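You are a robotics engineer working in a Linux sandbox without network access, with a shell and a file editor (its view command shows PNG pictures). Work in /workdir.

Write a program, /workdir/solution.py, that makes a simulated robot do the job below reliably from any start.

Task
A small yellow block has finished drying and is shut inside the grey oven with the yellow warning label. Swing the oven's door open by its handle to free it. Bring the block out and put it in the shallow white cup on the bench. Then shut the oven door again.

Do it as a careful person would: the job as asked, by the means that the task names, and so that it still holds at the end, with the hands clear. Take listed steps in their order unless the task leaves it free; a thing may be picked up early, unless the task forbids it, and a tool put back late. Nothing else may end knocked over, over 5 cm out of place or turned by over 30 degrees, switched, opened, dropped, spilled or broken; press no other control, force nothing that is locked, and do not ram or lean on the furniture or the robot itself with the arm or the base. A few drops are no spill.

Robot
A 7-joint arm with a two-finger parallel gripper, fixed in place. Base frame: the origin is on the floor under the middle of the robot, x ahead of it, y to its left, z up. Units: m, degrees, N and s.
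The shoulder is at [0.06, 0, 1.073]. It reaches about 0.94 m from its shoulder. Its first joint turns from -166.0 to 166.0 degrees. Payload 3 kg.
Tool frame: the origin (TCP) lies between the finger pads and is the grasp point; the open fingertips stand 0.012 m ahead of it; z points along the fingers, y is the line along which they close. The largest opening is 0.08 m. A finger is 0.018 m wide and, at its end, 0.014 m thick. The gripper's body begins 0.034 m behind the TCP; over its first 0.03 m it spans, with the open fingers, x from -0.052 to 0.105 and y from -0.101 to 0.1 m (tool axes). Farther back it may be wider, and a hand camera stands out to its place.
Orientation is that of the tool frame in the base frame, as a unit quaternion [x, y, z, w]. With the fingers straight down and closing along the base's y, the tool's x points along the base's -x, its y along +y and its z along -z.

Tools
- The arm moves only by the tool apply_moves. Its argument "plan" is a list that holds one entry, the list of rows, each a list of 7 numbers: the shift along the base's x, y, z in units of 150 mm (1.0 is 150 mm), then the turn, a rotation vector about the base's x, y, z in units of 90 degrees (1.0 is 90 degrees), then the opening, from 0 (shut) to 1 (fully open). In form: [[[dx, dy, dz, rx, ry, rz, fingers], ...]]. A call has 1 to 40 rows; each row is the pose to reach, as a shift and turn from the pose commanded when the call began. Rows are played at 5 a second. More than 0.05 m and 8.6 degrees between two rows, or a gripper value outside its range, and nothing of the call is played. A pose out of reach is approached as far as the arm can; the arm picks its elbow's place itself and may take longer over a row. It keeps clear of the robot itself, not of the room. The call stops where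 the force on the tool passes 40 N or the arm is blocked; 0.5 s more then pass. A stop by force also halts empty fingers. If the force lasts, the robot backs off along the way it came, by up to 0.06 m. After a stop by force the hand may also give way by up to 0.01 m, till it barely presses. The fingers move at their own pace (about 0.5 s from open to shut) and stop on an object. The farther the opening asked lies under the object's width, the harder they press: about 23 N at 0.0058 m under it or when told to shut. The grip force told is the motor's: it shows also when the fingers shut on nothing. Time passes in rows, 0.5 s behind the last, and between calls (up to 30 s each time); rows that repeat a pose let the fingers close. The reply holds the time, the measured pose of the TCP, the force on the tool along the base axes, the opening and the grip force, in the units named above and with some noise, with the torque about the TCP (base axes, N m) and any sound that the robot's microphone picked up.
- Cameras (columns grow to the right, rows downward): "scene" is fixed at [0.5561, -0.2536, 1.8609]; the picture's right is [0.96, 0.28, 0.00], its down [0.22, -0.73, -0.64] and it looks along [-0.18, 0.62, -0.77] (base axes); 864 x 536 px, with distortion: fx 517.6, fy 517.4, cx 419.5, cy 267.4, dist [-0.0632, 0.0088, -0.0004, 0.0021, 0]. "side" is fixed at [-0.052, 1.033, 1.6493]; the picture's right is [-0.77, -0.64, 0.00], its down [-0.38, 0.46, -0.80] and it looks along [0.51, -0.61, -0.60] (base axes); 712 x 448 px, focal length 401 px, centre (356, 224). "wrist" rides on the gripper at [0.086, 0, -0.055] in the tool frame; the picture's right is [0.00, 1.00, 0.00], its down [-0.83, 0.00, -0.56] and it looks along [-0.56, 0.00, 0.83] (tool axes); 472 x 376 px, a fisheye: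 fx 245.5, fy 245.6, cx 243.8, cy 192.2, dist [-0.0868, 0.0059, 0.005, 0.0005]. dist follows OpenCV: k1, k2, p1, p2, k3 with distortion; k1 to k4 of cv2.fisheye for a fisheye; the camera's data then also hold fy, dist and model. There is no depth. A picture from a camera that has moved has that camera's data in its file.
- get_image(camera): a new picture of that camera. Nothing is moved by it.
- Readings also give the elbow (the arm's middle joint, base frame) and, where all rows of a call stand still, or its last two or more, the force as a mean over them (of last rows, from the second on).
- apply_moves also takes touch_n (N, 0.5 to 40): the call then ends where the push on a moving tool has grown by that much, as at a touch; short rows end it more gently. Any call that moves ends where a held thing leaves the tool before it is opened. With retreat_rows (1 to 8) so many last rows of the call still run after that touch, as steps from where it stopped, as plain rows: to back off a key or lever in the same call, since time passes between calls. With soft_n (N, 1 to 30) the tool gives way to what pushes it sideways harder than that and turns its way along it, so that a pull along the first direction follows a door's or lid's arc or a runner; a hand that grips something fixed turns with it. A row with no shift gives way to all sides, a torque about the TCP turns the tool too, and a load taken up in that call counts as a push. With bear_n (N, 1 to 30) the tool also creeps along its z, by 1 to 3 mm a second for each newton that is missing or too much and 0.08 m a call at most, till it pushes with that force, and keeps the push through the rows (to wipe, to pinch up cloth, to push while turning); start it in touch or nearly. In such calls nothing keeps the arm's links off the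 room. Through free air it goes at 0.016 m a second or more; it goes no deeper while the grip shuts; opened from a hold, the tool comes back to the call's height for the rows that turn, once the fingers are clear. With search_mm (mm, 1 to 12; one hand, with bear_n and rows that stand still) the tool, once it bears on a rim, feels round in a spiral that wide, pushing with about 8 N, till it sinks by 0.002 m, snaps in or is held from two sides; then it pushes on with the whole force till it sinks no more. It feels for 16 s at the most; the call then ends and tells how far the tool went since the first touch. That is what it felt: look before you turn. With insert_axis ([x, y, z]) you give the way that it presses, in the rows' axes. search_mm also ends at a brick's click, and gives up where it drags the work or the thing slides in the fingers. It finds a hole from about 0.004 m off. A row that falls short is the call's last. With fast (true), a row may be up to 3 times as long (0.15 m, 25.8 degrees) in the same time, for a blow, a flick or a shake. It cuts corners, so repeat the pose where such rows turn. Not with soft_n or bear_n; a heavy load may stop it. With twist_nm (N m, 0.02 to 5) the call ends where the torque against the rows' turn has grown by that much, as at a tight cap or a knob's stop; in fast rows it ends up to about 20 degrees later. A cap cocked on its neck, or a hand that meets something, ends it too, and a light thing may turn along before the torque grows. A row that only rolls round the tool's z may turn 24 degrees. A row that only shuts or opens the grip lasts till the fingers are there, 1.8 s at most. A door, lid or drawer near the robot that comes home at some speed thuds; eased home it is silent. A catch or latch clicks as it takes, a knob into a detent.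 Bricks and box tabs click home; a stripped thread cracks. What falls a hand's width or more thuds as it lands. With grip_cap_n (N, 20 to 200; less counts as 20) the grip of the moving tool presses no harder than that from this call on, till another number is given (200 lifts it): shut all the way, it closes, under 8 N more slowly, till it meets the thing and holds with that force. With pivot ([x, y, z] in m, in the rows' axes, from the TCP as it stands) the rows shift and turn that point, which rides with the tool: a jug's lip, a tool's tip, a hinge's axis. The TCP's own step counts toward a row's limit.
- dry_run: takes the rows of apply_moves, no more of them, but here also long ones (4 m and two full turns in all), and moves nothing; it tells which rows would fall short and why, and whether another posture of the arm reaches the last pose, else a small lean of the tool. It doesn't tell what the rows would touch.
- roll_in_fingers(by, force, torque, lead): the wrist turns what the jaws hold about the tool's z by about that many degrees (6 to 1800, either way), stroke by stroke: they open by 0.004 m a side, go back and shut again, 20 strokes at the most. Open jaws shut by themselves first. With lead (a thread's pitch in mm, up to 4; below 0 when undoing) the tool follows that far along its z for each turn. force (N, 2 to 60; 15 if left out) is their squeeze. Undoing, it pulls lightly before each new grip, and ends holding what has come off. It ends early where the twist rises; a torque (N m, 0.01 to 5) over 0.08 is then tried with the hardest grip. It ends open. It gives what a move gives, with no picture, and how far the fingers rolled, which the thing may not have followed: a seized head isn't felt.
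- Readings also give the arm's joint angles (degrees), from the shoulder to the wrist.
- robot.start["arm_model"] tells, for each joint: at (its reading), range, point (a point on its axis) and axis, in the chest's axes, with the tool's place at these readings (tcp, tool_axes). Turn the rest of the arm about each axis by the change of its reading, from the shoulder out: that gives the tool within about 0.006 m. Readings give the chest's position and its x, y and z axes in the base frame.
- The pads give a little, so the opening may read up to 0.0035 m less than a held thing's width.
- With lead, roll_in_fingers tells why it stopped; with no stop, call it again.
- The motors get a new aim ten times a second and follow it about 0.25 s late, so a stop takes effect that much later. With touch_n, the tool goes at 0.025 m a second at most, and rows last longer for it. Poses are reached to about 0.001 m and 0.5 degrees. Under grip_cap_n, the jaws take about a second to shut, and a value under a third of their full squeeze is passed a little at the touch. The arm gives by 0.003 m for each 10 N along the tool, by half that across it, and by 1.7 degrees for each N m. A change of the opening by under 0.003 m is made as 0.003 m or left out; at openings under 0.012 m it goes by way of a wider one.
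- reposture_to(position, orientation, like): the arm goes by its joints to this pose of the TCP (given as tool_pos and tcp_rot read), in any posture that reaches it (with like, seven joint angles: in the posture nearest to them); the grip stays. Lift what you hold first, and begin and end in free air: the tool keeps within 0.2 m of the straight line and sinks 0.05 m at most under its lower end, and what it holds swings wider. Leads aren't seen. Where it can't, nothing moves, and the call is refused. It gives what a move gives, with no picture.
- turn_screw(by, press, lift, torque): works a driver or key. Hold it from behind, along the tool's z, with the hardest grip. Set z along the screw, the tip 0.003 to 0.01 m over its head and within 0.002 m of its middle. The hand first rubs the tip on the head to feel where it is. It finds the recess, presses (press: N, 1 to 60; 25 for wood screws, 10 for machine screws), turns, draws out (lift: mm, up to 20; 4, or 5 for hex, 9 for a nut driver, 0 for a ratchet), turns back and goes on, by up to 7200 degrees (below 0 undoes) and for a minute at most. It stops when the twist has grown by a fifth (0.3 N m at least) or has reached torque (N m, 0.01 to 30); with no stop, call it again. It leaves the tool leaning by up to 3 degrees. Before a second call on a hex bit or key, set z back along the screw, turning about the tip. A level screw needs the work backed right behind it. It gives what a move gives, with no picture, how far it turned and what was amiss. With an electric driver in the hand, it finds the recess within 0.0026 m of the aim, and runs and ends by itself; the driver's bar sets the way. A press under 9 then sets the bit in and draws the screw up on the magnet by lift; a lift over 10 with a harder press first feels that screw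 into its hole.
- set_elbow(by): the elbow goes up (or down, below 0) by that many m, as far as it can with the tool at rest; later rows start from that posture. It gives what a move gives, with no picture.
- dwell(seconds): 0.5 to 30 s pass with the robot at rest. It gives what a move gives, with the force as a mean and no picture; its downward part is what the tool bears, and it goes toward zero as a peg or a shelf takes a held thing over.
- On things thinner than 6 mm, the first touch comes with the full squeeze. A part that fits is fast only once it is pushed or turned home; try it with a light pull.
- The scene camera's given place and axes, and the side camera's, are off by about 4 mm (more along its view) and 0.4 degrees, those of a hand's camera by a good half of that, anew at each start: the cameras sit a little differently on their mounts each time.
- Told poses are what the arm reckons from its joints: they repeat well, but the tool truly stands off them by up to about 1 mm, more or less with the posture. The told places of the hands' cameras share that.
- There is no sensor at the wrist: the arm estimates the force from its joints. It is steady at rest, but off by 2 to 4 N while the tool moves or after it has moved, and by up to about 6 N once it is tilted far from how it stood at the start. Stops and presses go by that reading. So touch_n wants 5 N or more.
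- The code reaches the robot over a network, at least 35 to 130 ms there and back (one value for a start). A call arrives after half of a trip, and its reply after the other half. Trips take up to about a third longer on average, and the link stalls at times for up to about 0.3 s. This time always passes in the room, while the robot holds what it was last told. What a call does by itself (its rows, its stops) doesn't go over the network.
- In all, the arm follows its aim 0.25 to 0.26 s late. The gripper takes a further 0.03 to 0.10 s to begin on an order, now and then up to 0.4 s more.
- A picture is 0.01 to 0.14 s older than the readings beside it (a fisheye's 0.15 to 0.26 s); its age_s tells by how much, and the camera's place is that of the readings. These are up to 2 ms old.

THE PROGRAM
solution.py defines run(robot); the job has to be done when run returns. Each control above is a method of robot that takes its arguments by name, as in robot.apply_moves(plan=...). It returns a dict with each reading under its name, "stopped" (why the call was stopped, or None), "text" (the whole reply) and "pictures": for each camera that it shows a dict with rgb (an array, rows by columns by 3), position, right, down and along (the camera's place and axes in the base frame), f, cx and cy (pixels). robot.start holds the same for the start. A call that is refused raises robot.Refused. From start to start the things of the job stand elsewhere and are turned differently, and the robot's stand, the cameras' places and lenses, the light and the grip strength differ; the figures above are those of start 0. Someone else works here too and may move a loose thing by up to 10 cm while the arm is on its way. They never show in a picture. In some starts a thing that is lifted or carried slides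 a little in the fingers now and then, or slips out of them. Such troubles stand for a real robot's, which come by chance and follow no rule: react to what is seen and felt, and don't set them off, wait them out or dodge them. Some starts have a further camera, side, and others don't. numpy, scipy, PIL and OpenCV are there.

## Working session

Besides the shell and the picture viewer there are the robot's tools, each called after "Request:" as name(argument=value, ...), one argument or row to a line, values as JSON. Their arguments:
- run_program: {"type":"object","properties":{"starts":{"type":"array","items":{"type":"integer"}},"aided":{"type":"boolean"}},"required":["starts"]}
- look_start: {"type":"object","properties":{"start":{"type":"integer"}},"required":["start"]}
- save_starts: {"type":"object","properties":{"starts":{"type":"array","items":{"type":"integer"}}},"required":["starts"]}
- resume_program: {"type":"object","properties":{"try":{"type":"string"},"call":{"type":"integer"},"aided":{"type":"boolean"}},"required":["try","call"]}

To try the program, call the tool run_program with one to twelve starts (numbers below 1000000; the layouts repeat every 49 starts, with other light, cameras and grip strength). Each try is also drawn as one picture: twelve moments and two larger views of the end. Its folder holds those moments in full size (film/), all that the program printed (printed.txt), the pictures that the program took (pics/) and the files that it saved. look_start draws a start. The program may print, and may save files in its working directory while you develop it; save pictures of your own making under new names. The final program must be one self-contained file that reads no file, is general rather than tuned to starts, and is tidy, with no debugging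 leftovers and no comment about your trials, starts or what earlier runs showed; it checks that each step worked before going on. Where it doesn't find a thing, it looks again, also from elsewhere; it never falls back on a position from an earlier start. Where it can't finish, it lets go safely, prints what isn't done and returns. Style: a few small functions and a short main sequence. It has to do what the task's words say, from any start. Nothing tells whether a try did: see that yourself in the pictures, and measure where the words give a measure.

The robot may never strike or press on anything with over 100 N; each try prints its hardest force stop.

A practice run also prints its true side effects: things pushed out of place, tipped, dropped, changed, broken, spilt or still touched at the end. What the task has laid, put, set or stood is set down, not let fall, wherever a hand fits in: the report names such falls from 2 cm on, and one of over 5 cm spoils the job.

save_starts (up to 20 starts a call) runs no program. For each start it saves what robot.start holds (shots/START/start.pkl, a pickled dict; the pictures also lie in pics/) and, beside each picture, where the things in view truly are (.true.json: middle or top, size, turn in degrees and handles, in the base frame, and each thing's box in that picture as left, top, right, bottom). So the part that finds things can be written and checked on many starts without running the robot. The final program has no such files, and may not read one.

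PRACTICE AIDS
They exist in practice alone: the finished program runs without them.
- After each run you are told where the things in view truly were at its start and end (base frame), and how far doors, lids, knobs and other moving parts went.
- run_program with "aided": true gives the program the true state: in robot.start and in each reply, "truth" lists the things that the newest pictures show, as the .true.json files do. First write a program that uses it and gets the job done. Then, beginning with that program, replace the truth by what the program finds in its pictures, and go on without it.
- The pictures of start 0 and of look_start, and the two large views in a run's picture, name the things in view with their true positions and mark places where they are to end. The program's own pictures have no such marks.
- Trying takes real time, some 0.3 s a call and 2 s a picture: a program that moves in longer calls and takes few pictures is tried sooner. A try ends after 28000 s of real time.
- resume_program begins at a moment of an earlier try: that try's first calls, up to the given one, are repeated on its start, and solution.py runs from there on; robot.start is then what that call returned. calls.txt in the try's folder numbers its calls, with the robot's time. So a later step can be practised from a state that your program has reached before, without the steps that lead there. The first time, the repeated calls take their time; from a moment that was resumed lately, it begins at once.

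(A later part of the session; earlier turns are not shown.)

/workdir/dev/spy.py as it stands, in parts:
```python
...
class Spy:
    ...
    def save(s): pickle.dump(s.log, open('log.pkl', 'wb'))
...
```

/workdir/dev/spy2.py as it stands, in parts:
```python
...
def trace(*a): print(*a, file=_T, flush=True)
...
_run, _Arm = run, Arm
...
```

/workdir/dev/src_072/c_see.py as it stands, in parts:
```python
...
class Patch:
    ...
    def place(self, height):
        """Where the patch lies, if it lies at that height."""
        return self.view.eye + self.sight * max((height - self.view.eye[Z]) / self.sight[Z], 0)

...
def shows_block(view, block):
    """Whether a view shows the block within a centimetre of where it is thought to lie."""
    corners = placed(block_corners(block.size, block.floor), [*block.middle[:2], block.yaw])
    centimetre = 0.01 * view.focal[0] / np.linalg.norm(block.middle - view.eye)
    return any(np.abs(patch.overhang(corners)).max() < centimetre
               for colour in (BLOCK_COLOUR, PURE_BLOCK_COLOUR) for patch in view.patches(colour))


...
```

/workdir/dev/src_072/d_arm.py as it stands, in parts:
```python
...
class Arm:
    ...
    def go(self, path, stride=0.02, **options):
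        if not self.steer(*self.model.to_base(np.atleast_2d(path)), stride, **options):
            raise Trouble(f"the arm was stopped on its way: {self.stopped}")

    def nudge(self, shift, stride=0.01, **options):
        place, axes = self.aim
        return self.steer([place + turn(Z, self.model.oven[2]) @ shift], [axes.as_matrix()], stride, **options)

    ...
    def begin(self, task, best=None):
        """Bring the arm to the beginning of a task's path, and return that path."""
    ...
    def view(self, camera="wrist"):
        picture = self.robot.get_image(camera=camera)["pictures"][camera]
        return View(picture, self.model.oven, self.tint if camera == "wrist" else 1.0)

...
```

```bash
cd /workdir && sed -n 1130,1481p solution.py
```

```text
            task = slide_task(model, DRAG, top, top, top + way)
        slide(arm, task, best)
        model.card = tuple(top + way)
        card = find_card(arm)
    raise Trouble("the cardboard sample does not slide")


def card_lane(model):
    """The y at which the card is worked with: in front of the oven, and clear of the cup."""
    return min(0.2, model.cup[Y] - 0.19)


def card_to_edge(arm, card):
    """Slide a card till it stands out over the bench's edge in front of the oven."""
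    return slide_card(arm, slide_card(arm, card, Y, card_lane(arm.model), 0.025), X, OVERHANG_X)


# ---------------------------------------------------------------- drawing the block within reach

def stroke(arm, task, best, press):
    """Draw the block forward; press(arm, poses) gives the stroke's poses at the right height."""
    path = arm.begin(task, best)
    try:
        arm.go(path[1:15], 0.012, touch_n=15)
        arm.go(press(arm, path[15:]), 0.008, bearing=True)
        arm.model.block = arm.model.block._replace(middle=arm.model.block.middle + path[-1, :3] - path[15, :3])
    finally:
        if arm.place[X] > path[3, X] - 0.005:
            arm.nudge([0, 0, path[3, Z] - arm.place[Z]])
            arm.go(path[3])
        arm.go(path[0])


def press_with_finger(arm, poses):
    arm.feel([0, 0, -0.012], 5)
    poses = shifted(poses, [0, 0, min(arm.place[Z] - poses[0, Z], 0.001) - 0.0025])
    arm.go(poses[0], bearing=True)
    return poses


def press_with_card(_, poses):
    """The card turns in the fingers before any force is felt, so the hand sinks as it goes."""
    return shifted(poses, columns(0, 0, -0.004 - 0.04 * (poses[0, X] - poses[:, X])))


def plan_rake(arm, block):
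    """The pinch, the task and the plan of a stroke with a card; a safer pinch reaches less far."""
    options = []
    for pinch in PINCHES:
        arm.model.balls = cover(card_outline(pinch))
        task = rake_task(arm.model, block, pinch)
        best = plan(arm.model, task, arm.joints, rounds=24, tries=2)
        if best:
            options.append((best.cost - 200 * pinch.depth, pinch, task, best))
    arm.model.balls = cover()
    if not options:
        raise Trouble("the block lies out of reach")
    return min(options, key=lambda option: option[0])[1:]


@contextmanager
def holding_card(arm, path, outline=()):
    """Pinch a card at the third pose of a path, and let go of it at the end."""
    arm.go(path[1:3], touch_n=12)
    arm.set_gap(0)
    try:
        if arm.width < CARD_THICKNESS / 2:
            raise Trouble("the cardboard sample is not in the fingers")
        arm.model.balls = cover(outline)
        yield
    finally:
        arm.release(path[0, GAP])
        arm.back_off(0.06)


def lay_card(arm, path, joints):
    """Lay the card down by a path that would take it, from the posture at that path's end."""
    arm.transfer(joints)
    arm.go(path[:2:-1], 0.015)
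    arm.go(shifted(path[2], [0, 0, 0.0005]), 0.008)


def swivel_card(arm, card, *angles):
    """Turn a card that lies on the bench's edge by one of these angles, or by as much as the arm can."""
    path = arm.begin(swivel_task(arm.model, card, angles))
    with holding_card(arm, path):
        arm.go(path[3:-1], 0.006, touch_n=12)


def card_past_door(arm):
    """Slide the card to the front of the oven, with the door swung out of the way meanwhile."""
    try:
        swing_door(arm, (15, 15), (0, 20))
        slide_card(arm, find_card(arm), Y, card_lane(arm.model), 0.025)
    finally:
        open_door(arm)


def easiest_pinch(arm, card, pinch):
    """The turn of a card after which it is easiest to take, with the task and the plan for taking it."""
    options = []
    for angle in (0, -20, 20, -40, 40):
        task = pinch_task(arm.model, card._replace(yaw=(card.yaw + angle + 45) % 90 - 45), pinch, (-1, 1))
        best = plan(arm.model, task, arm.joints, tries=1)
        if best:
            options.append((best.cost + 1.5 * (angle != 0), angle, task, best))
    if not options:
        raise Trouble("there is no clear way to take the card")
    return min(options, key=lambda option: option[0])[1:]


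def reach_for_card(arm, pinch):
    """The path that takes the card, with the arm at its beginning."""
    for _ in range(4):
        if arm.card_home is None or find_card(arm).y < card_lane(arm.model) / 2:
            card_past_door(arm)
        card = card_to_edge(arm, arm.model.card)
        angle, task, best = easiest_pinch(arm, card, pinch)
        if angle == 0:
            return arm.begin(task, best)
        swivel_card(arm, card, angle, angle - 90 * np.sign(angle))
    raise Trouble("the cardboard sample does not turn")


def rake(arm, block):
    """Take a cardboard sample from the bench's edge, draw the block forward with it and lay it down again."""
    pinch, task, best = plan_rake(arm, block)
    path = reach_for_card(arm, pinch._replace(skew=pinch.skew - CARD_DROOP))
    with holding_card(arm, path, card_outline(pinch)):
        arm.go(path[3:], 0.015)
        lifted = arm.joints
        try:
            stroke(arm, task, best, press_with_card)
        finally:
            if arm.width > CARD_THICKNESS / 2:
                path[:, YAW] -= 1.5 * CARD_DROOP * np.sign(path[:, ROLL])  # the stroke has turned the card up
                lay_card(arm, path, lifted)
                if not arm.nudge([0.02, 0, 0], 0.001, touch_n=6):
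                    arm.nudge([-0.002, 0, 0])


# ---------------------------------------------------------------- the block

def take_block(arm, block, task, best, sure):
    """Grip the block and lift it out; unless its place is sure, look at it once more on the way."""
    path = arm.begin(task, best)
    grip, way_out = path[4].copy(), path[:1]
    try:
        arm.go(path[1:3], touch_n=12)
        if not sure and not shows_block(arm.view(), block):
            raise Trouble("the block is not where it was")
        way_out = path[7:]
        arm.go(path[3:5], touch_n=12)
        arm.set_gap(0)
        if not -0.005 < arm.width - block_width(block, grip[YAW]) < 0.003:
            arm.set_gap(grip[GAP])
            raise Trouble("the block is not squarely in the fingers")
        corners = block.middle + SIGNS * block.size / 2 @ turn(Z, block.yaw).T
        grip[GAP] = arm.width + 0.0045
        arm.hold(Held(grip, (corners - grip[:3]) @ tool_axes(grip), block.size))
        arm.go(path[5], 0.005)
    finally:
        arm.go(way_out, 0.012)


def hover_over_cup(arm):
    """The path that lowers the held block into the cup, with the arm at its top; None if there is none."""
    model = arm.model
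    for _ in range(4):
        task = put_task(model, arm.held, [(value, value) for value in model.cup[:2]], CUP_FLOOR_Z)
        best = plan(model, task, arm.joints, tries=2)
        if best is None:
            return None
        path, thought = arm.begin(task, best), model.cup
        cup = spot_cup(arm.view(), thought, 0.13)
        if cup is None:
            find_cup(arm)
            continue
        model.cup = cup
        if np.linalg.norm(cup - thought) < 0.02 and model.can_follow(arm.joints, shifted(path, cup - thought)):
            return shifted(path, cup - thought)
    return None


def lower_block(arm, path, floor):
    """Lower the held block to a floor and let go; tell whether it got down there."""
    depth = path[-1, Z] - (0.001 if floor == CUP_FLOOR_Z else 0.007)  # deeper, the fingers would jam in the cup
    try:
        if arm.steer(*arm.model.to_base(path[:-1]), 0.01, touch_n=10):
            for _ in range(2):
                if arm.place[Z] > path[-1, Z] + 0.001:
                    arm.feel([0, 0, depth - arm.place[Z]])
        if arm.place[Z] < path[-1, Z] + (0.012 if floor == CUP_FLOOR_Z else 0.025) or not arm.loaded():
            arm.model.block = block_at(arm.place, 0.0, arm.held.size, floor)
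            arm.release(path[0, GAP])
            if arm.width < arm.gap - 0.001:
                arm.set_gap(0)
                arm.nudge([0, 0, 0.007])
                arm.set_gap(path[0, GAP])
    finally:
        arm.nudge([0, 0, path[0, Z] - arm.place[Z]])
    return arm.held is None


def put_on_bench(arm):
    path = arm.begin(put_task(arm.model, arm.held, [(-0.2, -0.07), (0.1, 0.6)], BENCH_Z))
    if not lower_block(arm, path, BENCH_Z):
        raise Trouble("something is in the block's way")


def put_block(arm):
    """Set the block down in the cup or, if the grip does not suit that, on the bench for a new grip."""
    path = hover_over_cup(arm) if arm.held.grip[TILT] < 35 else None
    if path is None or not lower_block(arm, path, CUP_FLOOR_Z):
        put_on_bench(arm)


def fetch_block(arm, block, attempts):
    """Take the block, or else draw it nearer: with a finger where that reaches, or with a card."""
    model, on_shelf = arm.model, block.floor == SHELF_Z
    vain = [name for name, place in attempts if np.linalg.norm(block.middle - place) < 0.012]

    def attempt(task, rounds):
        """A plan for a task; after two tries that left the block on its spot, the next way has a turn."""
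        attempts.append((task.name, block.middle))
        return None if on_shelf and vain.count(task.name) % 3 == 2 else plan(model, task, arm.joints, rounds, tries=2)

    task = pick_task(model, block)
    best = None if on_shelf and block.middle[X] > 0.13 else attempt(task, 16)
    if best:
        return take_block(arm, block, task, best, sure=task.name in vain)
    if not on_shelf:
        return drag_block(arm, block)
    task = stroke_task(model, block, fingertip, (35, 75), (0.001, FULL_OPENING), 0)
    best = attempt(task, 24)
    return stroke(arm, task, best, press_with_finger) if best else rake(arm, block)


def move_block(arm):
    """Do the next thing that the block's place calls for, till it is seen lying in the cup."""
    attempts, troubles = [], 0
    for _ in range(36):
        try:
            if arm.loaded():
                put_block(arm)
                continue
            if arm.held:
                print("The block has slipped from the fingers.")
                arm.model.block = block_at(arm.place, 0.0, arm.held.size, BENCH_Z)
                arm.cup_home = arm.model.cup if arm.cup_home is None else arm.cup_home
                attempts.clear()
            arm.release(FULL_OPENING)
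            block = find_block(arm)
            if block.floor == CUP_FLOOR_Z:
                return
            fetch_block(arm, block, attempts)
        except Trouble as trouble:
            print("Trouble with the block:", trouble)
            troubles += 1
            if troubles > 11:
                break
    raise Trouble("the block has not been seen in the cup")


# ---------------------------------------------------------------- tidying up

def return_cup(arm):
    """Push the cup back if a falling block has knocked it from its place."""
    model, home = arm.model, arm.cup_home
    for _ in range(4):
        if np.linalg.norm(home - model.cup) < 0.03:
            return
        forward, below_rim = unit(home - model.cup), np.array([0, 0, -0.017])
        start, end = model.cup - 0.07 * forward + below_rim, home - 0.05 * forward + below_rim
        model.cup = home
        slide(arm, slide_task(model, PUSH, start, start, end))
        find_cup(arm)
    raise Trouble("the cup does not slide")


def flip_card(arm, card):
    """Turn a card over, and lay it down with only a corner standing out over the bench's edge."""
    model = arm.model
    for side in (1, -1):
        task = pinch_task(model, card, CORNER_PINCH, (side, side))
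        flipped = pinch_task(model, (OVERHANG_X + 0.02, card.y, 45 * side), CORNER_PINCH, (-side, -side))
        take, lay = plan(model, task, arm.joints), plan(model, flipped, arm.joints)
        if take and lay:
            path = arm.begin(task, take)
            with holding_card(arm, path, card_outline(CORNER_PINCH)):
                arm.go(path[3:], 0.015)
                return lay_card(arm, lay.path, model.follow(lay.joints[None], lay.path[None])[0, -1])
    return swivel_card(arm, card, -45, 45)


def turn_home(card, home):
    """The turn that would make a card's print read as it did."""
    return (home.yaw - card.yaw - 90 * (card.quarters or 0) + 180) % 360 - 180


def return_card(arm):
    """Push the borrowed sample back to its place; if it has fallen or turned, first lay it right."""
    home = arm.card_home
    for _ in range(12):
        try:
            card = find_card(arm)
            if card.quarters is None:
                flip_card(arm, card_to_edge(arm, card))
            elif abs(turn_home(card, home)) > 15:
                card = card_to_edge(arm, card)
                swivel_card(arm, card, turn_home(card, home))
            elif np.hypot(card.x - home.x, card.y - home.y) > 0.02:
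                slide_card(arm, slide_card(arm, card, X, home.x), Y, home.y)
            else:
                return
        except Trouble as trouble:
            print("Trouble with the cardboard sample:", trouble)
    raise Trouble("it does not lie as it did")


# ---------------------------------------------------------------- the job

def let_go(arm):
    """Set down a block that is still in the fingers."""
    try:
        if arm.loaded():
            put_on_bench(arm)
    except (Trouble, arm.robot.Refused) as trouble:
        print("The block is still in the fingers:", trouble)


def carry_out(arm, *steps):
    """Take the steps in their order, and tell whether all have worked."""
    for number, (_, step) in enumerate(steps):
        try:
            step(arm)
        except (Trouble, arm.robot.Refused) as trouble:
            let_go(arm)
            print(f"Not done: {', '.join(name for name, _ in steps[number:])} ({trouble}).")
            return False
    return True


def run(robot):
    arm = Arm(robot)
    if carry_out(arm, ("find the oven", find_oven), ("find the cup", find_cup), ("open the door", open_door),
                 ("put the block into the cup", move_block), ("shut the door", shut_door)):
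        print("The block lies in the cup and the oven is shut.")
    if arm.card_home is not None:
        carry_out(arm, ("put the cardboard sample back", return_card))
    if arm.cup_home is not None:
        carry_out(arm, ("put the cup back", return_cup))
```

```bash
cd /workdir && cat dev/spy2.py; cat dev/tr.sh; cat dev/sm.sh; cat dev/calls.py; python - <<'E'
from PIL import Image
ims=[Image.open(f'runs/078_start435/pics/{n}_wrist.png') for n in ('045','052','057','078','083','088')]
W,H=ims[0].size
o=Image.new('RGB',(W*3,H*2))
for i,m in enumerate(ims): o.paste(m,((i%3)*W,(i//3)*H))
o.save('dev/t.png')
E
```

```text
# ---- practice only
import pickle, time, traceback, sys
np.set_printoptions(precision=3, suppress=True, linewidth=200)
_T = open('trace.txt', 'w')
def trace(*a): print(*a, file=_T, flush=True)
class Spy:
    def __init__(s, r):
        s.r = r; s.start = r.start; s.Refused = r.Refused; s.log = []; s.keep('start', {}, r.start); s.fmax = 0
    def keep(s, name, k, o):
        o = dict(o)
        if o.get('pictures'): o['pictures'] = {c: {a: b for a, b in p.items() if a != 'rgb'} for c, p in o['pictures'].items()}
        s.log.append((name, k, o, time.process_time()))
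    def __getattr__(s, name):
        def f(**k):
            try: o = getattr(s.r, name)(**k)
            except s.Refused as e:
                trace('  REFUSED', len(s.log), name, str(e)[:200]); s.log.append((name, k, {'refused': str(e)}, time.process_time())); raise
            s.keep(name, k, o)
            if 'ft_force' in o: s.fmax = max(s.fmax, np.linalg.norm(o['ft_force']))
            if o.get('stopped'): trace('  STOP', len(s.log) - 1, name, k.get('touch_n'), o['stopped'][:110], o['ft_force'], o['gripper_width'])
            return o
        return f
def _wrap(name, show):
    g = globals(); f = g[name]
    def w(*a, **k):
        t = time.process_time()
        try: r = f(*a, **k)
        except Trouble as e: trace(len(SPY.log) - 1, name, 'TROUBLE', e); raise
        trace(len(SPY.log) - 1, name, show(r, a), '%.1fs' % (time.process_time() - t)); return r
    g[name] = w
def _f(a):
    f = SPY.fmax; SPY.fmax = 0; return 'Fmax %.0f' % f
_wrap('plan', lambda r, a: (a[1].name, r and (round(r.cost, 1), r.numbers.round(3).tolist(), r.joints.round().astype(int).tolist())))
_wrap('spot_block', lambda r, a: r and (r.middle, round(r.yaw), r.size))
_wrap('spot_cup', lambda r, a: r)
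_wrap('spot_card', lambda r, a: r)
_wrap('spot_door', lambda r, a: r and (round(r[0], 1), fit([r[1]], LABEL, [0, 0, r[0]]), 'believed %.1f' % ARM.model.door))
_wrap('find_oven', lambda r, a: a[0].model.oven)
for _n in ('pull_handle', 'stroke', 'take_block', 'put_block', 'slide', 'rake', 'swivel_card', 'flip_card', 'return_cup'): _wrap(_n, lambda r, a: (_f(a), a[0].width))
_run, _Arm = run, Arm
class Arm(_Arm):
    def __init__(s, r):
        global ARM
        ARM = s; super().__init__(r)
def run(robot):
    global SPY
    SPY = Spy(robot)
    try: globals().get('experiment', _run)(SPY)
    finally:
        pickle.dump(SPY.log, open('log.pkl', 'wb')); trace('cpu %.0f' % time.process_time(), 'calls', len(SPY.log))
#!/bin/bash
# compact trace of a run
grep -v "a place to look from', (" /workdir/runs/$1/trace.txt | sed 's/np.float64//g; s/array//g; s/the force on the tool changed.*lies on the r[a-z]*//; s/, (\[0.05 , 0.035, 0.025\])//; s/; the commanded pose is now the measured one//' | cut -c1-${2:-150}
#!/bin/bash
for d in /workdir/runs/$1_*; do echo "== $(basename $d): $(grep -c ' stroke ' $d/trace.txt) strokes, $(grep -c ' rake ' $d/trace.txt) rakes, $(grep -c ' take_block ' $d/trace.txt) takes, $(grep -c REFUSED $d/trace.txt) refused, Fmax $(grep -o 'Fmax [0-9]*' $d/trace.txt | cut -d' ' -f2 | sort -n | tail -1), $(tail -1 $d/trace.txt), door $(grep spot_door $d/trace.txt | tail -1 | sed 's/np.float64//g; s/array//g' | cut -d' ' -f3-14 | cut -c1-50)"; cut -c1-170 $d/printed.txt | grep -v "^The block lies in the cup"; done
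import sys,pickle,numpy as np
np.set_printoptions(precision=4,suppress=True,linewidth=200)
L=pickle.load(open(f'/workdir/runs/{sys.argv[1]}/log.pkl','rb'))
for i in range(int(sys.argv[2]),min(len(L),int(sys.argv[3])+1)):
    n,k,o,_=L[i]
    if n=='get_image': print(i,n);continue
    if 'refused' in o: print(i,'REFUSED',np.round(k.get('like',0)));continue
    x=''
    if n=='reposture_to': x='like %s got %s'%(np.round(k['like']).astype(int),np.round(o['joint angles']).astype(int))
    if n=='apply_moves': r=np.array(k['plan'][0]);x='rows %d last %s g%.2f t%s q %s'%(len(r),(r[-1,:3]*150).round(1),r[-1,6],k.get('touch_n'),np.round(o['joint angles']).astype(int))
    print(i,n[:5],np.array(o['tool_pos']),o['ft_force'],o['gripper_width'],x,(o.get('stopped') or '')[:30])
```

View /workdir/dev/t.png

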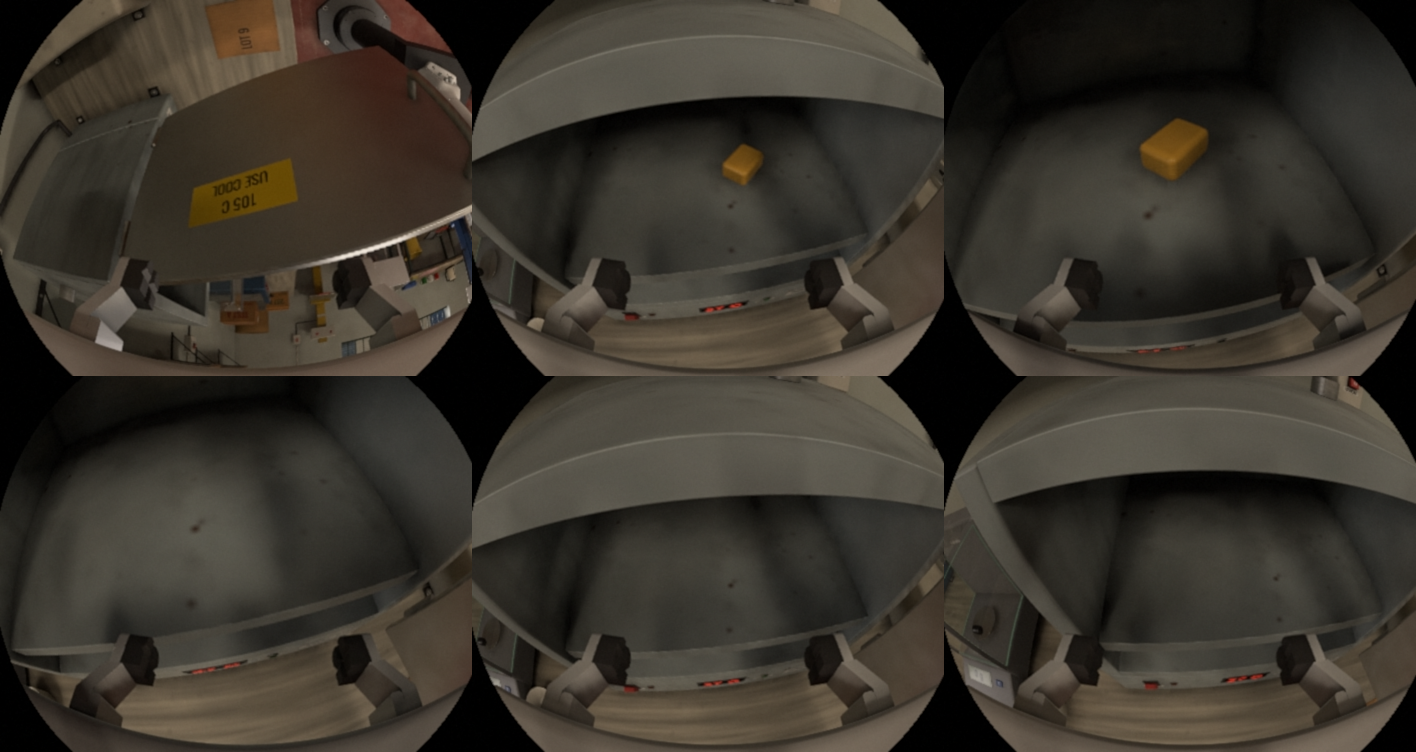

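```bash
cd /workdir && cp -r src dev/src_078 && cat > solution.py <<'E'
import numpy as np
def run(robot):
    s = robot.start
    print({k: s.get(k) for k in ("tool_pos", "tcp_rot", "ft_force", "gripper_width", "stopped")})
    for c in ("wrist", "scene"):
        r = robot.get_image(camera=c)
        print([t for t in r.get("truth", []) if "block" in str(t)])
E
```

```text
(no output)
```

Request:
resume_program(
  try="078_start435",
  call=51,
  aided=true,
)

```text
start 435: the program ran to its end; ended at 105 s after 2 calls; force stops 0; side effects: glue block is still touched; picture: runs/079_start435/film.png
truly, at the start (base frame, m): drying oven door middle [0.769, 0.152, 1.073], turned to 0.0 degrees (shut 0.0, open 110.0); glue cup top [0.708, 0.525, 0.804], turned -146.0 degrees
truly, at the end (base frame, m): drying oven door middle [0.555, -0.109, 1.073], turned to 105.1 degrees (shut 0.0, open 110.0); glue block middle [0.856, 0.146, 1.032], turned 136.0 degrees; glue cup top [0.708, 0.525, 0.804], turned -146.0 degrees; drying oven power switch middle [0.773, 0.3, 0.864], turned to -12.0 degrees (shut -12.0, open 12.0); small made-up carton middle [1.068, 0.19, 1.47], turned -90.0 degrees
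truly, parts that move: drying oven door turns from 0 (shut) to 110 (open) degrees: 0 at the start, 0 to 105.1 on the way, 105.1 at the end; small made-up carton front flap turns from 0 (shut) to 150 (open) degrees: 100 at the start, 100 to 100 on the way, 100 at the end; drying oven power switch turns from -12 (shut) to 12 (open) degrees: -12 at the start, -12 to -12 on the way, -12 at the end; small made-up carton right flap turns from 0 (shut) to 150 (open) degrees: 100 at the start, 100 to 100 on the way, 100 at the end; sample balance side door slides from 0 (shut) to 108 (open) mm: 0 at the start, 0 to 0 on the way, 0 at the end; sample balance tare button slides from 0 (shut) to 2 (open) mm: -0 at the start, -0 to -0 on the way, -0 at the end; sample clamp lever turns from 0 (shut) to 80 (open) degrees: 0 at the start, 0 to 0 on the way, 0 at the end
{'tool_pos': [0.8896, 0.0954, 1.0594], 'tcp_rot': [0.835, -0.053, 0.518, 0.18], 'ft_force': [3.3, 1.2, 6.9], 'gripper_width': 0.0, 'stopped': None}
[{'name': 'glue block', 'centre': [0.856, 0.146, 1.032], 'size': [0.05, 0.035, 0.025], 'yaw': 136.0, 'tilt': 0, 'foot_top_z': [1.02, 1.045]}]
[{'name': 'glue block', 'centre': [0.856, 0.146, 1.032], 'size': [0.05, 0.035, 0.025], 'yaw': 136.0, 'tilt': 0, 'foot_top_z': [1.02, 1.045]}]
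```

Request:
resume_program(
  try="078_start435",
  call=52,
  aided=true,
)

```text
start 435: the program ran to its end; ended at 108 s after 2 calls; force stops 0; side effects: glue block is still touched; picture: runs/080_start435/film.png
truly, at the start (base frame, m): drying oven door middle [0.769, 0.152, 1.073], turned to 0.0 degrees (shut 0.0, open 110.0); glue cup top [0.708, 0.525, 0.804], turned -146.0 degrees
truly, at the end (base frame, m): drying oven door middle [0.555, -0.109, 1.073], turned to 105.1 degrees (shut 0.0, open 110.0); glue block middle [0.786, 0.149, 1.032], turned 136.0 degrees; glue cup top [0.708, 0.525, 0.804], turned -146.0 degrees; drying oven power switch middle [0.773, 0.3, 0.864], turned to -12.0 degrees (shut -12.0, open 12.0); board sample middle [0.588, -0.18, 0.802], turned -90.0 degrees
truly, parts that move: drying oven door turns from 0 (shut) to 110 (open) degrees: 0 at the start, 0 to 105.1 on the way, 105.1 at the end; drying oven power switch turns from -12 (shut) to 12 (open) degrees: -12 at the start, -12 to -12 on the way, -12 at the end
{'tool_pos': [0.8201, 0.0985, 1.0591], 'tcp_rot': [0.835, -0.055, 0.517, 0.179], 'ft_force': [5.8, 1.1, 9.1], 'gripper_width': 0.0, 'stopped': None}
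[{'name': 'glue block', 'centre': [0.786, 0.149, 1.032], 'size': [0.05, 0.035, 0.025], 'yaw': 136.0, 'tilt': 0, 'foot_top_z': [1.02, 1.045]}]
[{'name': 'glue block', 'centre': [0.786, 0.149, 1.032], 'size': [0.05, 0.035, 0.025], 'yaw': 136.0, 'tilt': 0, 'foot_top_z': [1.02, 1.045]}]
```

Request:
resume_program(
  try="078_start435",
  call=53,
  aided=true,
)

```text
start 435: the program ran to its end; ended at 109 s after 2 calls; force stops 0; side effects: glue block on the floor; picture: runs/081_start435/film.png
truly, at the start (base frame, m): drying oven door middle [0.769, 0.152, 1.073], turned to 0.0 degrees (shut 0.0, open 110.0); glue cup top [0.708, 0.525, 0.804], turned -146.0 degrees
truly, at the end (base frame, m): drying oven door middle [0.555, -0.109, 1.073], turned to 105.1 degrees (shut 0.0, open 110.0); glue block middle [0.598, 0.101, 0.83], turned -168.0 degrees; glue cup top [0.708, 0.525, 0.804], turned -146.0 degrees; drying oven power switch middle [0.773, 0.3, 0.864], turned to -12.0 degrees (shut -12.0, open 12.0); board sample middle [0.588, -0.18, 0.802], turned -90.0 degrees
truly, parts that move: drying oven door turns from 0 (shut) to 110 (open) degrees: 0 at the start, 0 to 105.1 on the way, 105.1 at the end; drying oven power switch turns from -12 (shut) to 12 (open) degrees: -12 at the start, -12 to -12 on the way, -12 at the end
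{'tool_pos': [0.8198, 0.0997, 1.0645], 'tcp_rot': [0.834, -0.049, 0.518, 0.183], 'ft_force': [2.5, -0.4, 1.6], 'gripper_width': 0.0, 'stopped': None}
[]
[{'name': 'glue block', 'centre': [0.636, 0.106, 0.83], 'size': [0.05, 0.035, 0.025], 'yaw': -168.0, 'tilt': 35, 'foot_top_z': [0.805, 0.855]}]
```

Request:
resume_program(
  try="078_start435",
  call=55,
  aided=true,
)

```text
start 435: the program ran to its end; ended at 112 s after 2 calls; force stops 0; side effects: glue block on the floor; picture: runs/082_start435/film.png
truly, at the start (base frame, m): drying oven door middle [0.769, 0.152, 1.073], turned to 0.0 degrees (shut 0.0, open 110.0); glue cup top [0.708, 0.525, 0.804], turned -146.0 degrees
truly, at the end (base frame, m): drying oven door middle [0.555, -0.109, 1.073], turned to 105.1 degrees (shut 0.0, open 110.0); glue block middle [0.383, 0.392, 0.017], turned 56.0 degrees; glue cup top [0.708, 0.525, 0.804], turned -146.0 degrees; drying oven power switch middle [0.773, 0.3, 0.864], turned to -12.0 degrees (shut -12.0, open 12.0); board sample middle [0.588, -0.18, 0.802], turned -90.0 degrees
truly, parts that move: drying oven door turns from 0 (shut) to 110 (open) degrees: 0 at the start, 0 to 105.1 on the way, 105.1 at the end; drying oven power switch turns from -12 (shut) to 12 (open) degrees: -12 at the start, -12 to -12 on the way, -12 at the end
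{'tool_pos': [0.7238, 0.1005, 1.0673], 'tcp_rot': [0.837, -0.047, 0.514, 0.18], 'ft_force': [3.1, 1.6, 1.8], 'gripper_width': 0.0, 'stopped': None}
[]
[{'name': 'glue block', 'centre': [0.383, 0.392, 0.017], 'size': [0.05, 0.035, 0.025], 'yaw': 56.0, 'tilt': 90, 'foot_top_z': [0.0, 0.035]}]
```

Request:
resume_program(
  try="078_start435",
  call=44,
  aided=true,
)

```text
start 435: the program ran to its end; ended at 82 s after 2 calls; force stops 0; side effects: none; picture: runs/083_start435/film.png
truly, at the start (base frame, m): drying oven door middle [0.769, 0.152, 1.073], turned to 0.0 degrees (shut 0.0, open 110.0); glue cup top [0.708, 0.525, 0.804], turned -146.0 degrees
truly, at the end (base frame, m): drying oven door middle [0.555, -0.109, 1.073], turned to 105.1 degrees (shut 0.0, open 110.0); glue block middle [0.912, 0.106, 1.032], turned 135.0 degrees; glue cup top [0.708, 0.525, 0.804], turned -146.0 degrees; drying oven power switch middle [0.773, 0.3, 0.864], turned to -12.0 degrees (shut -12.0, open 12.0); board sample middle [0.588, -0.18, 0.802], turned -90.0 degrees
truly, parts that move: drying oven door turns from 0 (shut) to 110 (open) degrees: 0 at the start, 0 to 105.1 on the way, 105.1 at the end; small made-up carton front flap turns from 0 (shut) to 150 (open) degrees: 100 at the start, 100 to 100 on the way, 100 at the end; drying oven power switch turns from -12 (shut) to 12 (open) degrees: -12 at the start, -12 to -12 on the way, -12 at the end; small made-up carton right flap turns from 0 (shut) to 150 (open) degrees: 100 at the start, 100 to 100 on the way, 100 at the end; sample balance side door slides from 0 (shut) to 108 (open) mm: 0 at the start, 0 to 0 on the way, 0 at the end; sample balance tare button slides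 from 0 (shut) to 2 (open) mm: -0 at the start, -0 to -0 on the way, -0 at the end; sample clamp lever turns from 0 (shut) to 80 (open) degrees: 0 at the start, 0 to 0 on the way, 0 at the end
{'tool_pos': [0.7878, 0.1156, 1.0626], 'tcp_rot': [0.794, -0.068, 0.602, 0.051], 'ft_force': [4.3, 2.3, 0.9], 'gripper_width': 0.08, 'stopped': None}
[{'name': 'glue block', 'centre': [0.912, 0.106, 1.032], 'size': [0.05, 0.035, 0.025], 'yaw': 135.0, 'tilt': 0, 'foot_top_z': [1.02, 1.045]}]
[{'name': 'glue block', 'centre': [0.912, 0.106, 1.032], 'size': [0.05, 0.035, 0.025], 'yaw': 135.0, 'tilt': 0, 'foot_top_z': [1.02, 1.045]}]
```

Request:
resume_program(
  try="078_start435",
  call=48,
  aided=true,
)

```text
start 435: the program ran to its end; ended at 94 s after 2 calls; force stops 0; side effects: none; picture: runs/084_start435/film.png
truly, at the start (base frame, m): drying oven door middle [0.769, 0.152, 1.073], turned to 0.0 degrees (shut 0.0, open 110.0); glue cup top [0.708, 0.525, 0.804], turned -146.0 degrees
truly, at the end (base frame, m): drying oven door middle [0.555, -0.109, 1.073], turned to 105.1 degrees (shut 0.0, open 110.0); glue block middle [0.912, 0.106, 1.032], turned 135.0 degrees; glue cup top [0.708, 0.525, 0.804], turned -146.0 degrees; drying oven power switch middle [0.773, 0.3, 0.864], turned to -12.0 degrees (shut -12.0, open 12.0); board sample middle [0.588, -0.18, 0.802], turned -90.0 degrees
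truly, parts that move: drying oven door turns from 0 (shut) to 110 (open) degrees: 0 at the start, 0 to 105.1 on the way, 105.1 at the end; drying oven power switch turns from -12 (shut) to 12 (open) degrees: -12 at the start, -12 to -12 on the way, -12 at the end; sample balance side door slides from 0 (shut) to 108 (open) mm: 0 at the start, 0 to 0 on the way, 0 at the end; sample balance tare button slides from 0 (shut) to 2 (open) mm: -0 at the start, -0 to -0 on the way, -0 at the end
{'tool_pos': [0.7231, 0.0999, 1.0669], 'tcp_rot': [0.836, -0.05, 0.516, 0.181], 'ft_force': [2.5, 1.7, 1.8], 'gripper_width': 0.0, 'stopped': None}
[{'name': 'glue block', 'centre': [0.912, 0.106, 1.032], 'size': [0.05, 0.035, 0.025], 'yaw': 135.0, 'tilt': 0, 'foot_top_z': [1.02, 1.045]}]
[{'name': 'glue block', 'centre': [0.912, 0.106, 1.032], 'size': [0.05, 0.035, 0.025], 'yaw': 135.0, 'tilt': 0, 'foot_top_z': [1.02, 1.045]}]
```

Request:
resume_program(
  try="078_start435",
  call=49,
  aided=true,
)

```text
start 435: the program ran to its end; ended at 103 s after 2 calls; force stops 0; side effects: none; picture: runs/085_start435/film.png
truly, at the start (base frame, m): drying oven door middle [0.769, 0.152, 1.073], turned to 0.0 degrees (shut 0.0, open 110.0); glue cup top [0.708, 0.525, 0.804], turned -146.0 degrees
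truly, at the end (base frame, m): drying oven door middle [0.555, -0.109, 1.073], turned to 105.1 degrees (shut 0.0, open 110.0); glue block middle [0.874, 0.145, 1.032], turned 136.0 degrees; glue cup top [0.708, 0.525, 0.804], turned -146.0 degrees; drying oven power switch middle [0.773, 0.3, 0.864], turned to -12.0 degrees (shut -12.0, open 12.0); small made-up carton middle [1.068, 0.19, 1.47], turned -90.0 degrees
truly, parts that move: drying oven door turns from 0 (shut) to 110 (open) degrees: 0 at the start, 0 to 105.1 on the way, 105.1 at the end; drying oven power switch turns from -12 (shut) to 12 (open) degrees: -12 at the start, -12 to -12 on the way, -12 at the end; sample balance side door slides from 0 (shut) to 108 (open) mm: 0 at the start, 0 to 0 on the way, 0 at the end; sample balance tare button slides from 0 (shut) to 2 (open) mm: -0 at the start, -0 to -0 on the way, -0 at the end
{'tool_pos': [0.9081, 0.0954, 1.062], 'tcp_rot': [0.836, -0.049, 0.516, 0.182], 'ft_force': [3.0, 2.3, 2.3], 'gripper_width': 0.0, 'stopped': None}
[{'name': 'glue block', 'centre': [0.874, 0.145, 1.032], 'size': [0.05, 0.035, 0.025], 'yaw': 136.0, 'tilt': 0, 'foot_top_z': [1.02, 1.045]}]
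[{'name': 'glue block', 'centre': [0.874, 0.145, 1.032], 'size': [0.05, 0.035, 0.025], 'yaw': 136.0, 'tilt': 0, 'foot_top_z': [1.02, 1.045]}]
```

```bash
cd /workdir && ls runs/085_start435/pics runs/079_start435/pics && python - <<'E'
from PIL import Image
import glob
fs=[sorted(glob.glob(f'runs/{r}_start435/pics/*wrist.png'))[-1] for r in ('084','085','079','080')]
print(fs)
ims=[Image.open(f) for f in fs]
W,H=ims[0].size
o=Image.new('RGB',(W*2,H*2))
for i,m in enumerate(ims): o.paste(m,((i%2)*W,(i//2)*H))
o.save('dev/t.png')
E
```

```text
runs/079_start435/pics:
069_wrist.json
069_wrist.png
070_scene.json
070_scene.png

runs/085_start435/pics:
069_wrist.json
069_wrist.png
070_scene.json
070_scene.png
['runs/084_start435/pics/066_wrist.png', 'runs/085_start435/pics/069_wrist.png', 'runs/079_start435/pics/069_wrist.png', 'runs/080_start435/pics/071_wrist.png']
```

View /workdir/dev/t.png

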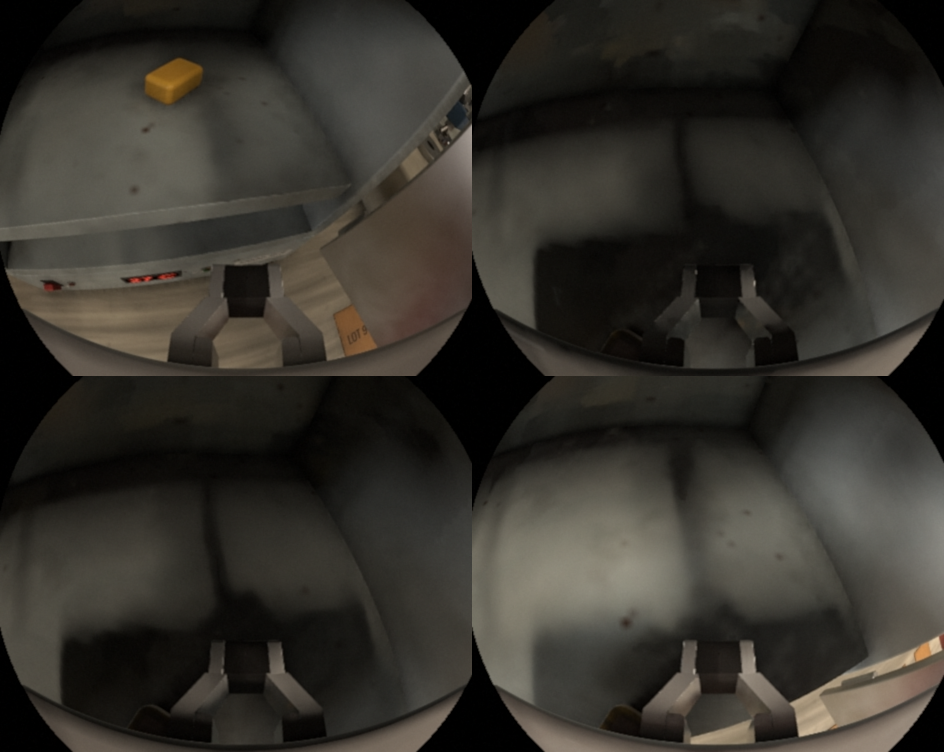

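```bash
cd /workdir && cat dev/ed.py && cat > dev/x80.py <<'E'

_N = [0]
def stroke(arm, task, best, press):
    path = arm.begin(task, best)
    try:
        arm.go(path[1:14], 0.012, touch_n=15)
        v = arm.view()
        _N[0] += 1
        pickle.dump((v.__dict__, tuple(arm.model.block), press.__name__, path), open(f'peek{_N[0]}.pkl', 'wb'))
        trace('PEEK', _N[0], press.__name__, shows_block(v, arm.model.block))
        arm.go(path[14], 0.012, touch_n=15)
        arm.go(press(arm, path[15:]), 0.008, bearing=True)
        arm.model.block = arm.model.block._replace(middle=arm.model.block.middle + path[-1, :3] - path[15, :3])
    finally:
        if arm.place[X] > path[3, X] - 0.005:
            arm.nudge([0, 0, path[3, Z] - arm.place[Z]])
            arm.go(path[3])
        arm.go(path[0])

def take_block(arm, block, task, best, sure):
    raise SystemExit

def experiment(robot):
    try:
        _run(robot)
    except SystemExit:
        pass
E
cat src/*.py dev/spy2.py dev/x80.py > solution.py; for r in 073 074 078; do for d in runs/${r}_*; do echo -n "$(basename $d):$(wc -l < $d/calls.txt) "; done; done; echo; grep -l "draw the block forward" runs/07[0-2]_*/trace.txt | head -40; grep -c " stroke " runs/06[0-9]_*/trace.txt | grep -v ":0" | tr '\n' ' '
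```

```text
def edit(f,*pairs):
    f='/workdir/src/'+f;s=open(f).read()
    for a,b in pairs:
        assert a in s,(f,a)
        s=s.replace(a,b)
    open(f,'w').write(s)
def swap(f,start,end,new):
    f='/workdir/src/'+f;s=open(f).read();a=s.index(start);b=s.index(end,a+1) if end else len(s)
    open(f,'w').write(s[:a]+new+s[b:])
073_start409:146 073_start410:173 073_start411:293 073_start412:138 073_start413:139 073_start414:118 073_start415:131 073_start416:131 073_start417:376 073_start418:155 073_start419:155 073_start420:118 074_start421:291 074_start422:124 074_start423:256 074_start424:302 074_start425:142 074_start426:161 074_start427:145 074_start428:124 074_start429:296 074_start430:770 074_start431:138 074_start432:155 078_start433:150 078_start434:127 078_start435:428 078_start436:148 078_start437:134 078_start438:117 078_start439:133 078_start440:199 078_start441:129 078_start442:391 078_start443:146 078_start444:136 
runs/072_start1090/trace.txt
runs/072_start1097/trace.txt
runs/072_start1103/trace.txt
runs/072_start1107/trace.txt
runs/072_start1110/trace.txt
runs/072_start1115/trace.txt
runs/072_start1128/trace.txt
runs/072_start1132/trace.txt
runs/072_start1138/trace.txt
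runs/072_start1139/trace.txt
runs/072_start1146/trace.txt
runs/072_start1152/trace.txt
runs/068_start375/trace.txt:1 runs/068_start380/trace.txt:1 runs/068_start393/trace.txt:1 runs/068_start397/trace.txt:1 runs/068_start403/trace.txt:2 runs/068_start404/trace.txt:1 runs/069_start1030/trace.txt:2 runs/069_start1034/trace.txt:1 runs/069_start1040/trace.txt:1 runs/069_start1041/trace.txt:1 runs/069_start1048/trace.txt:1 runs/069_start1054/trace.txt:1 runs/069_start1058/trace.txt:2 runs/069_start1061/trace.txt:1 runs/069_start1066/trace.txt:1 runs/069_start1079/trace.txt:1 runs/069_start1083/trace.txt:1 runs/069_start1089/trace.txt:1 
```

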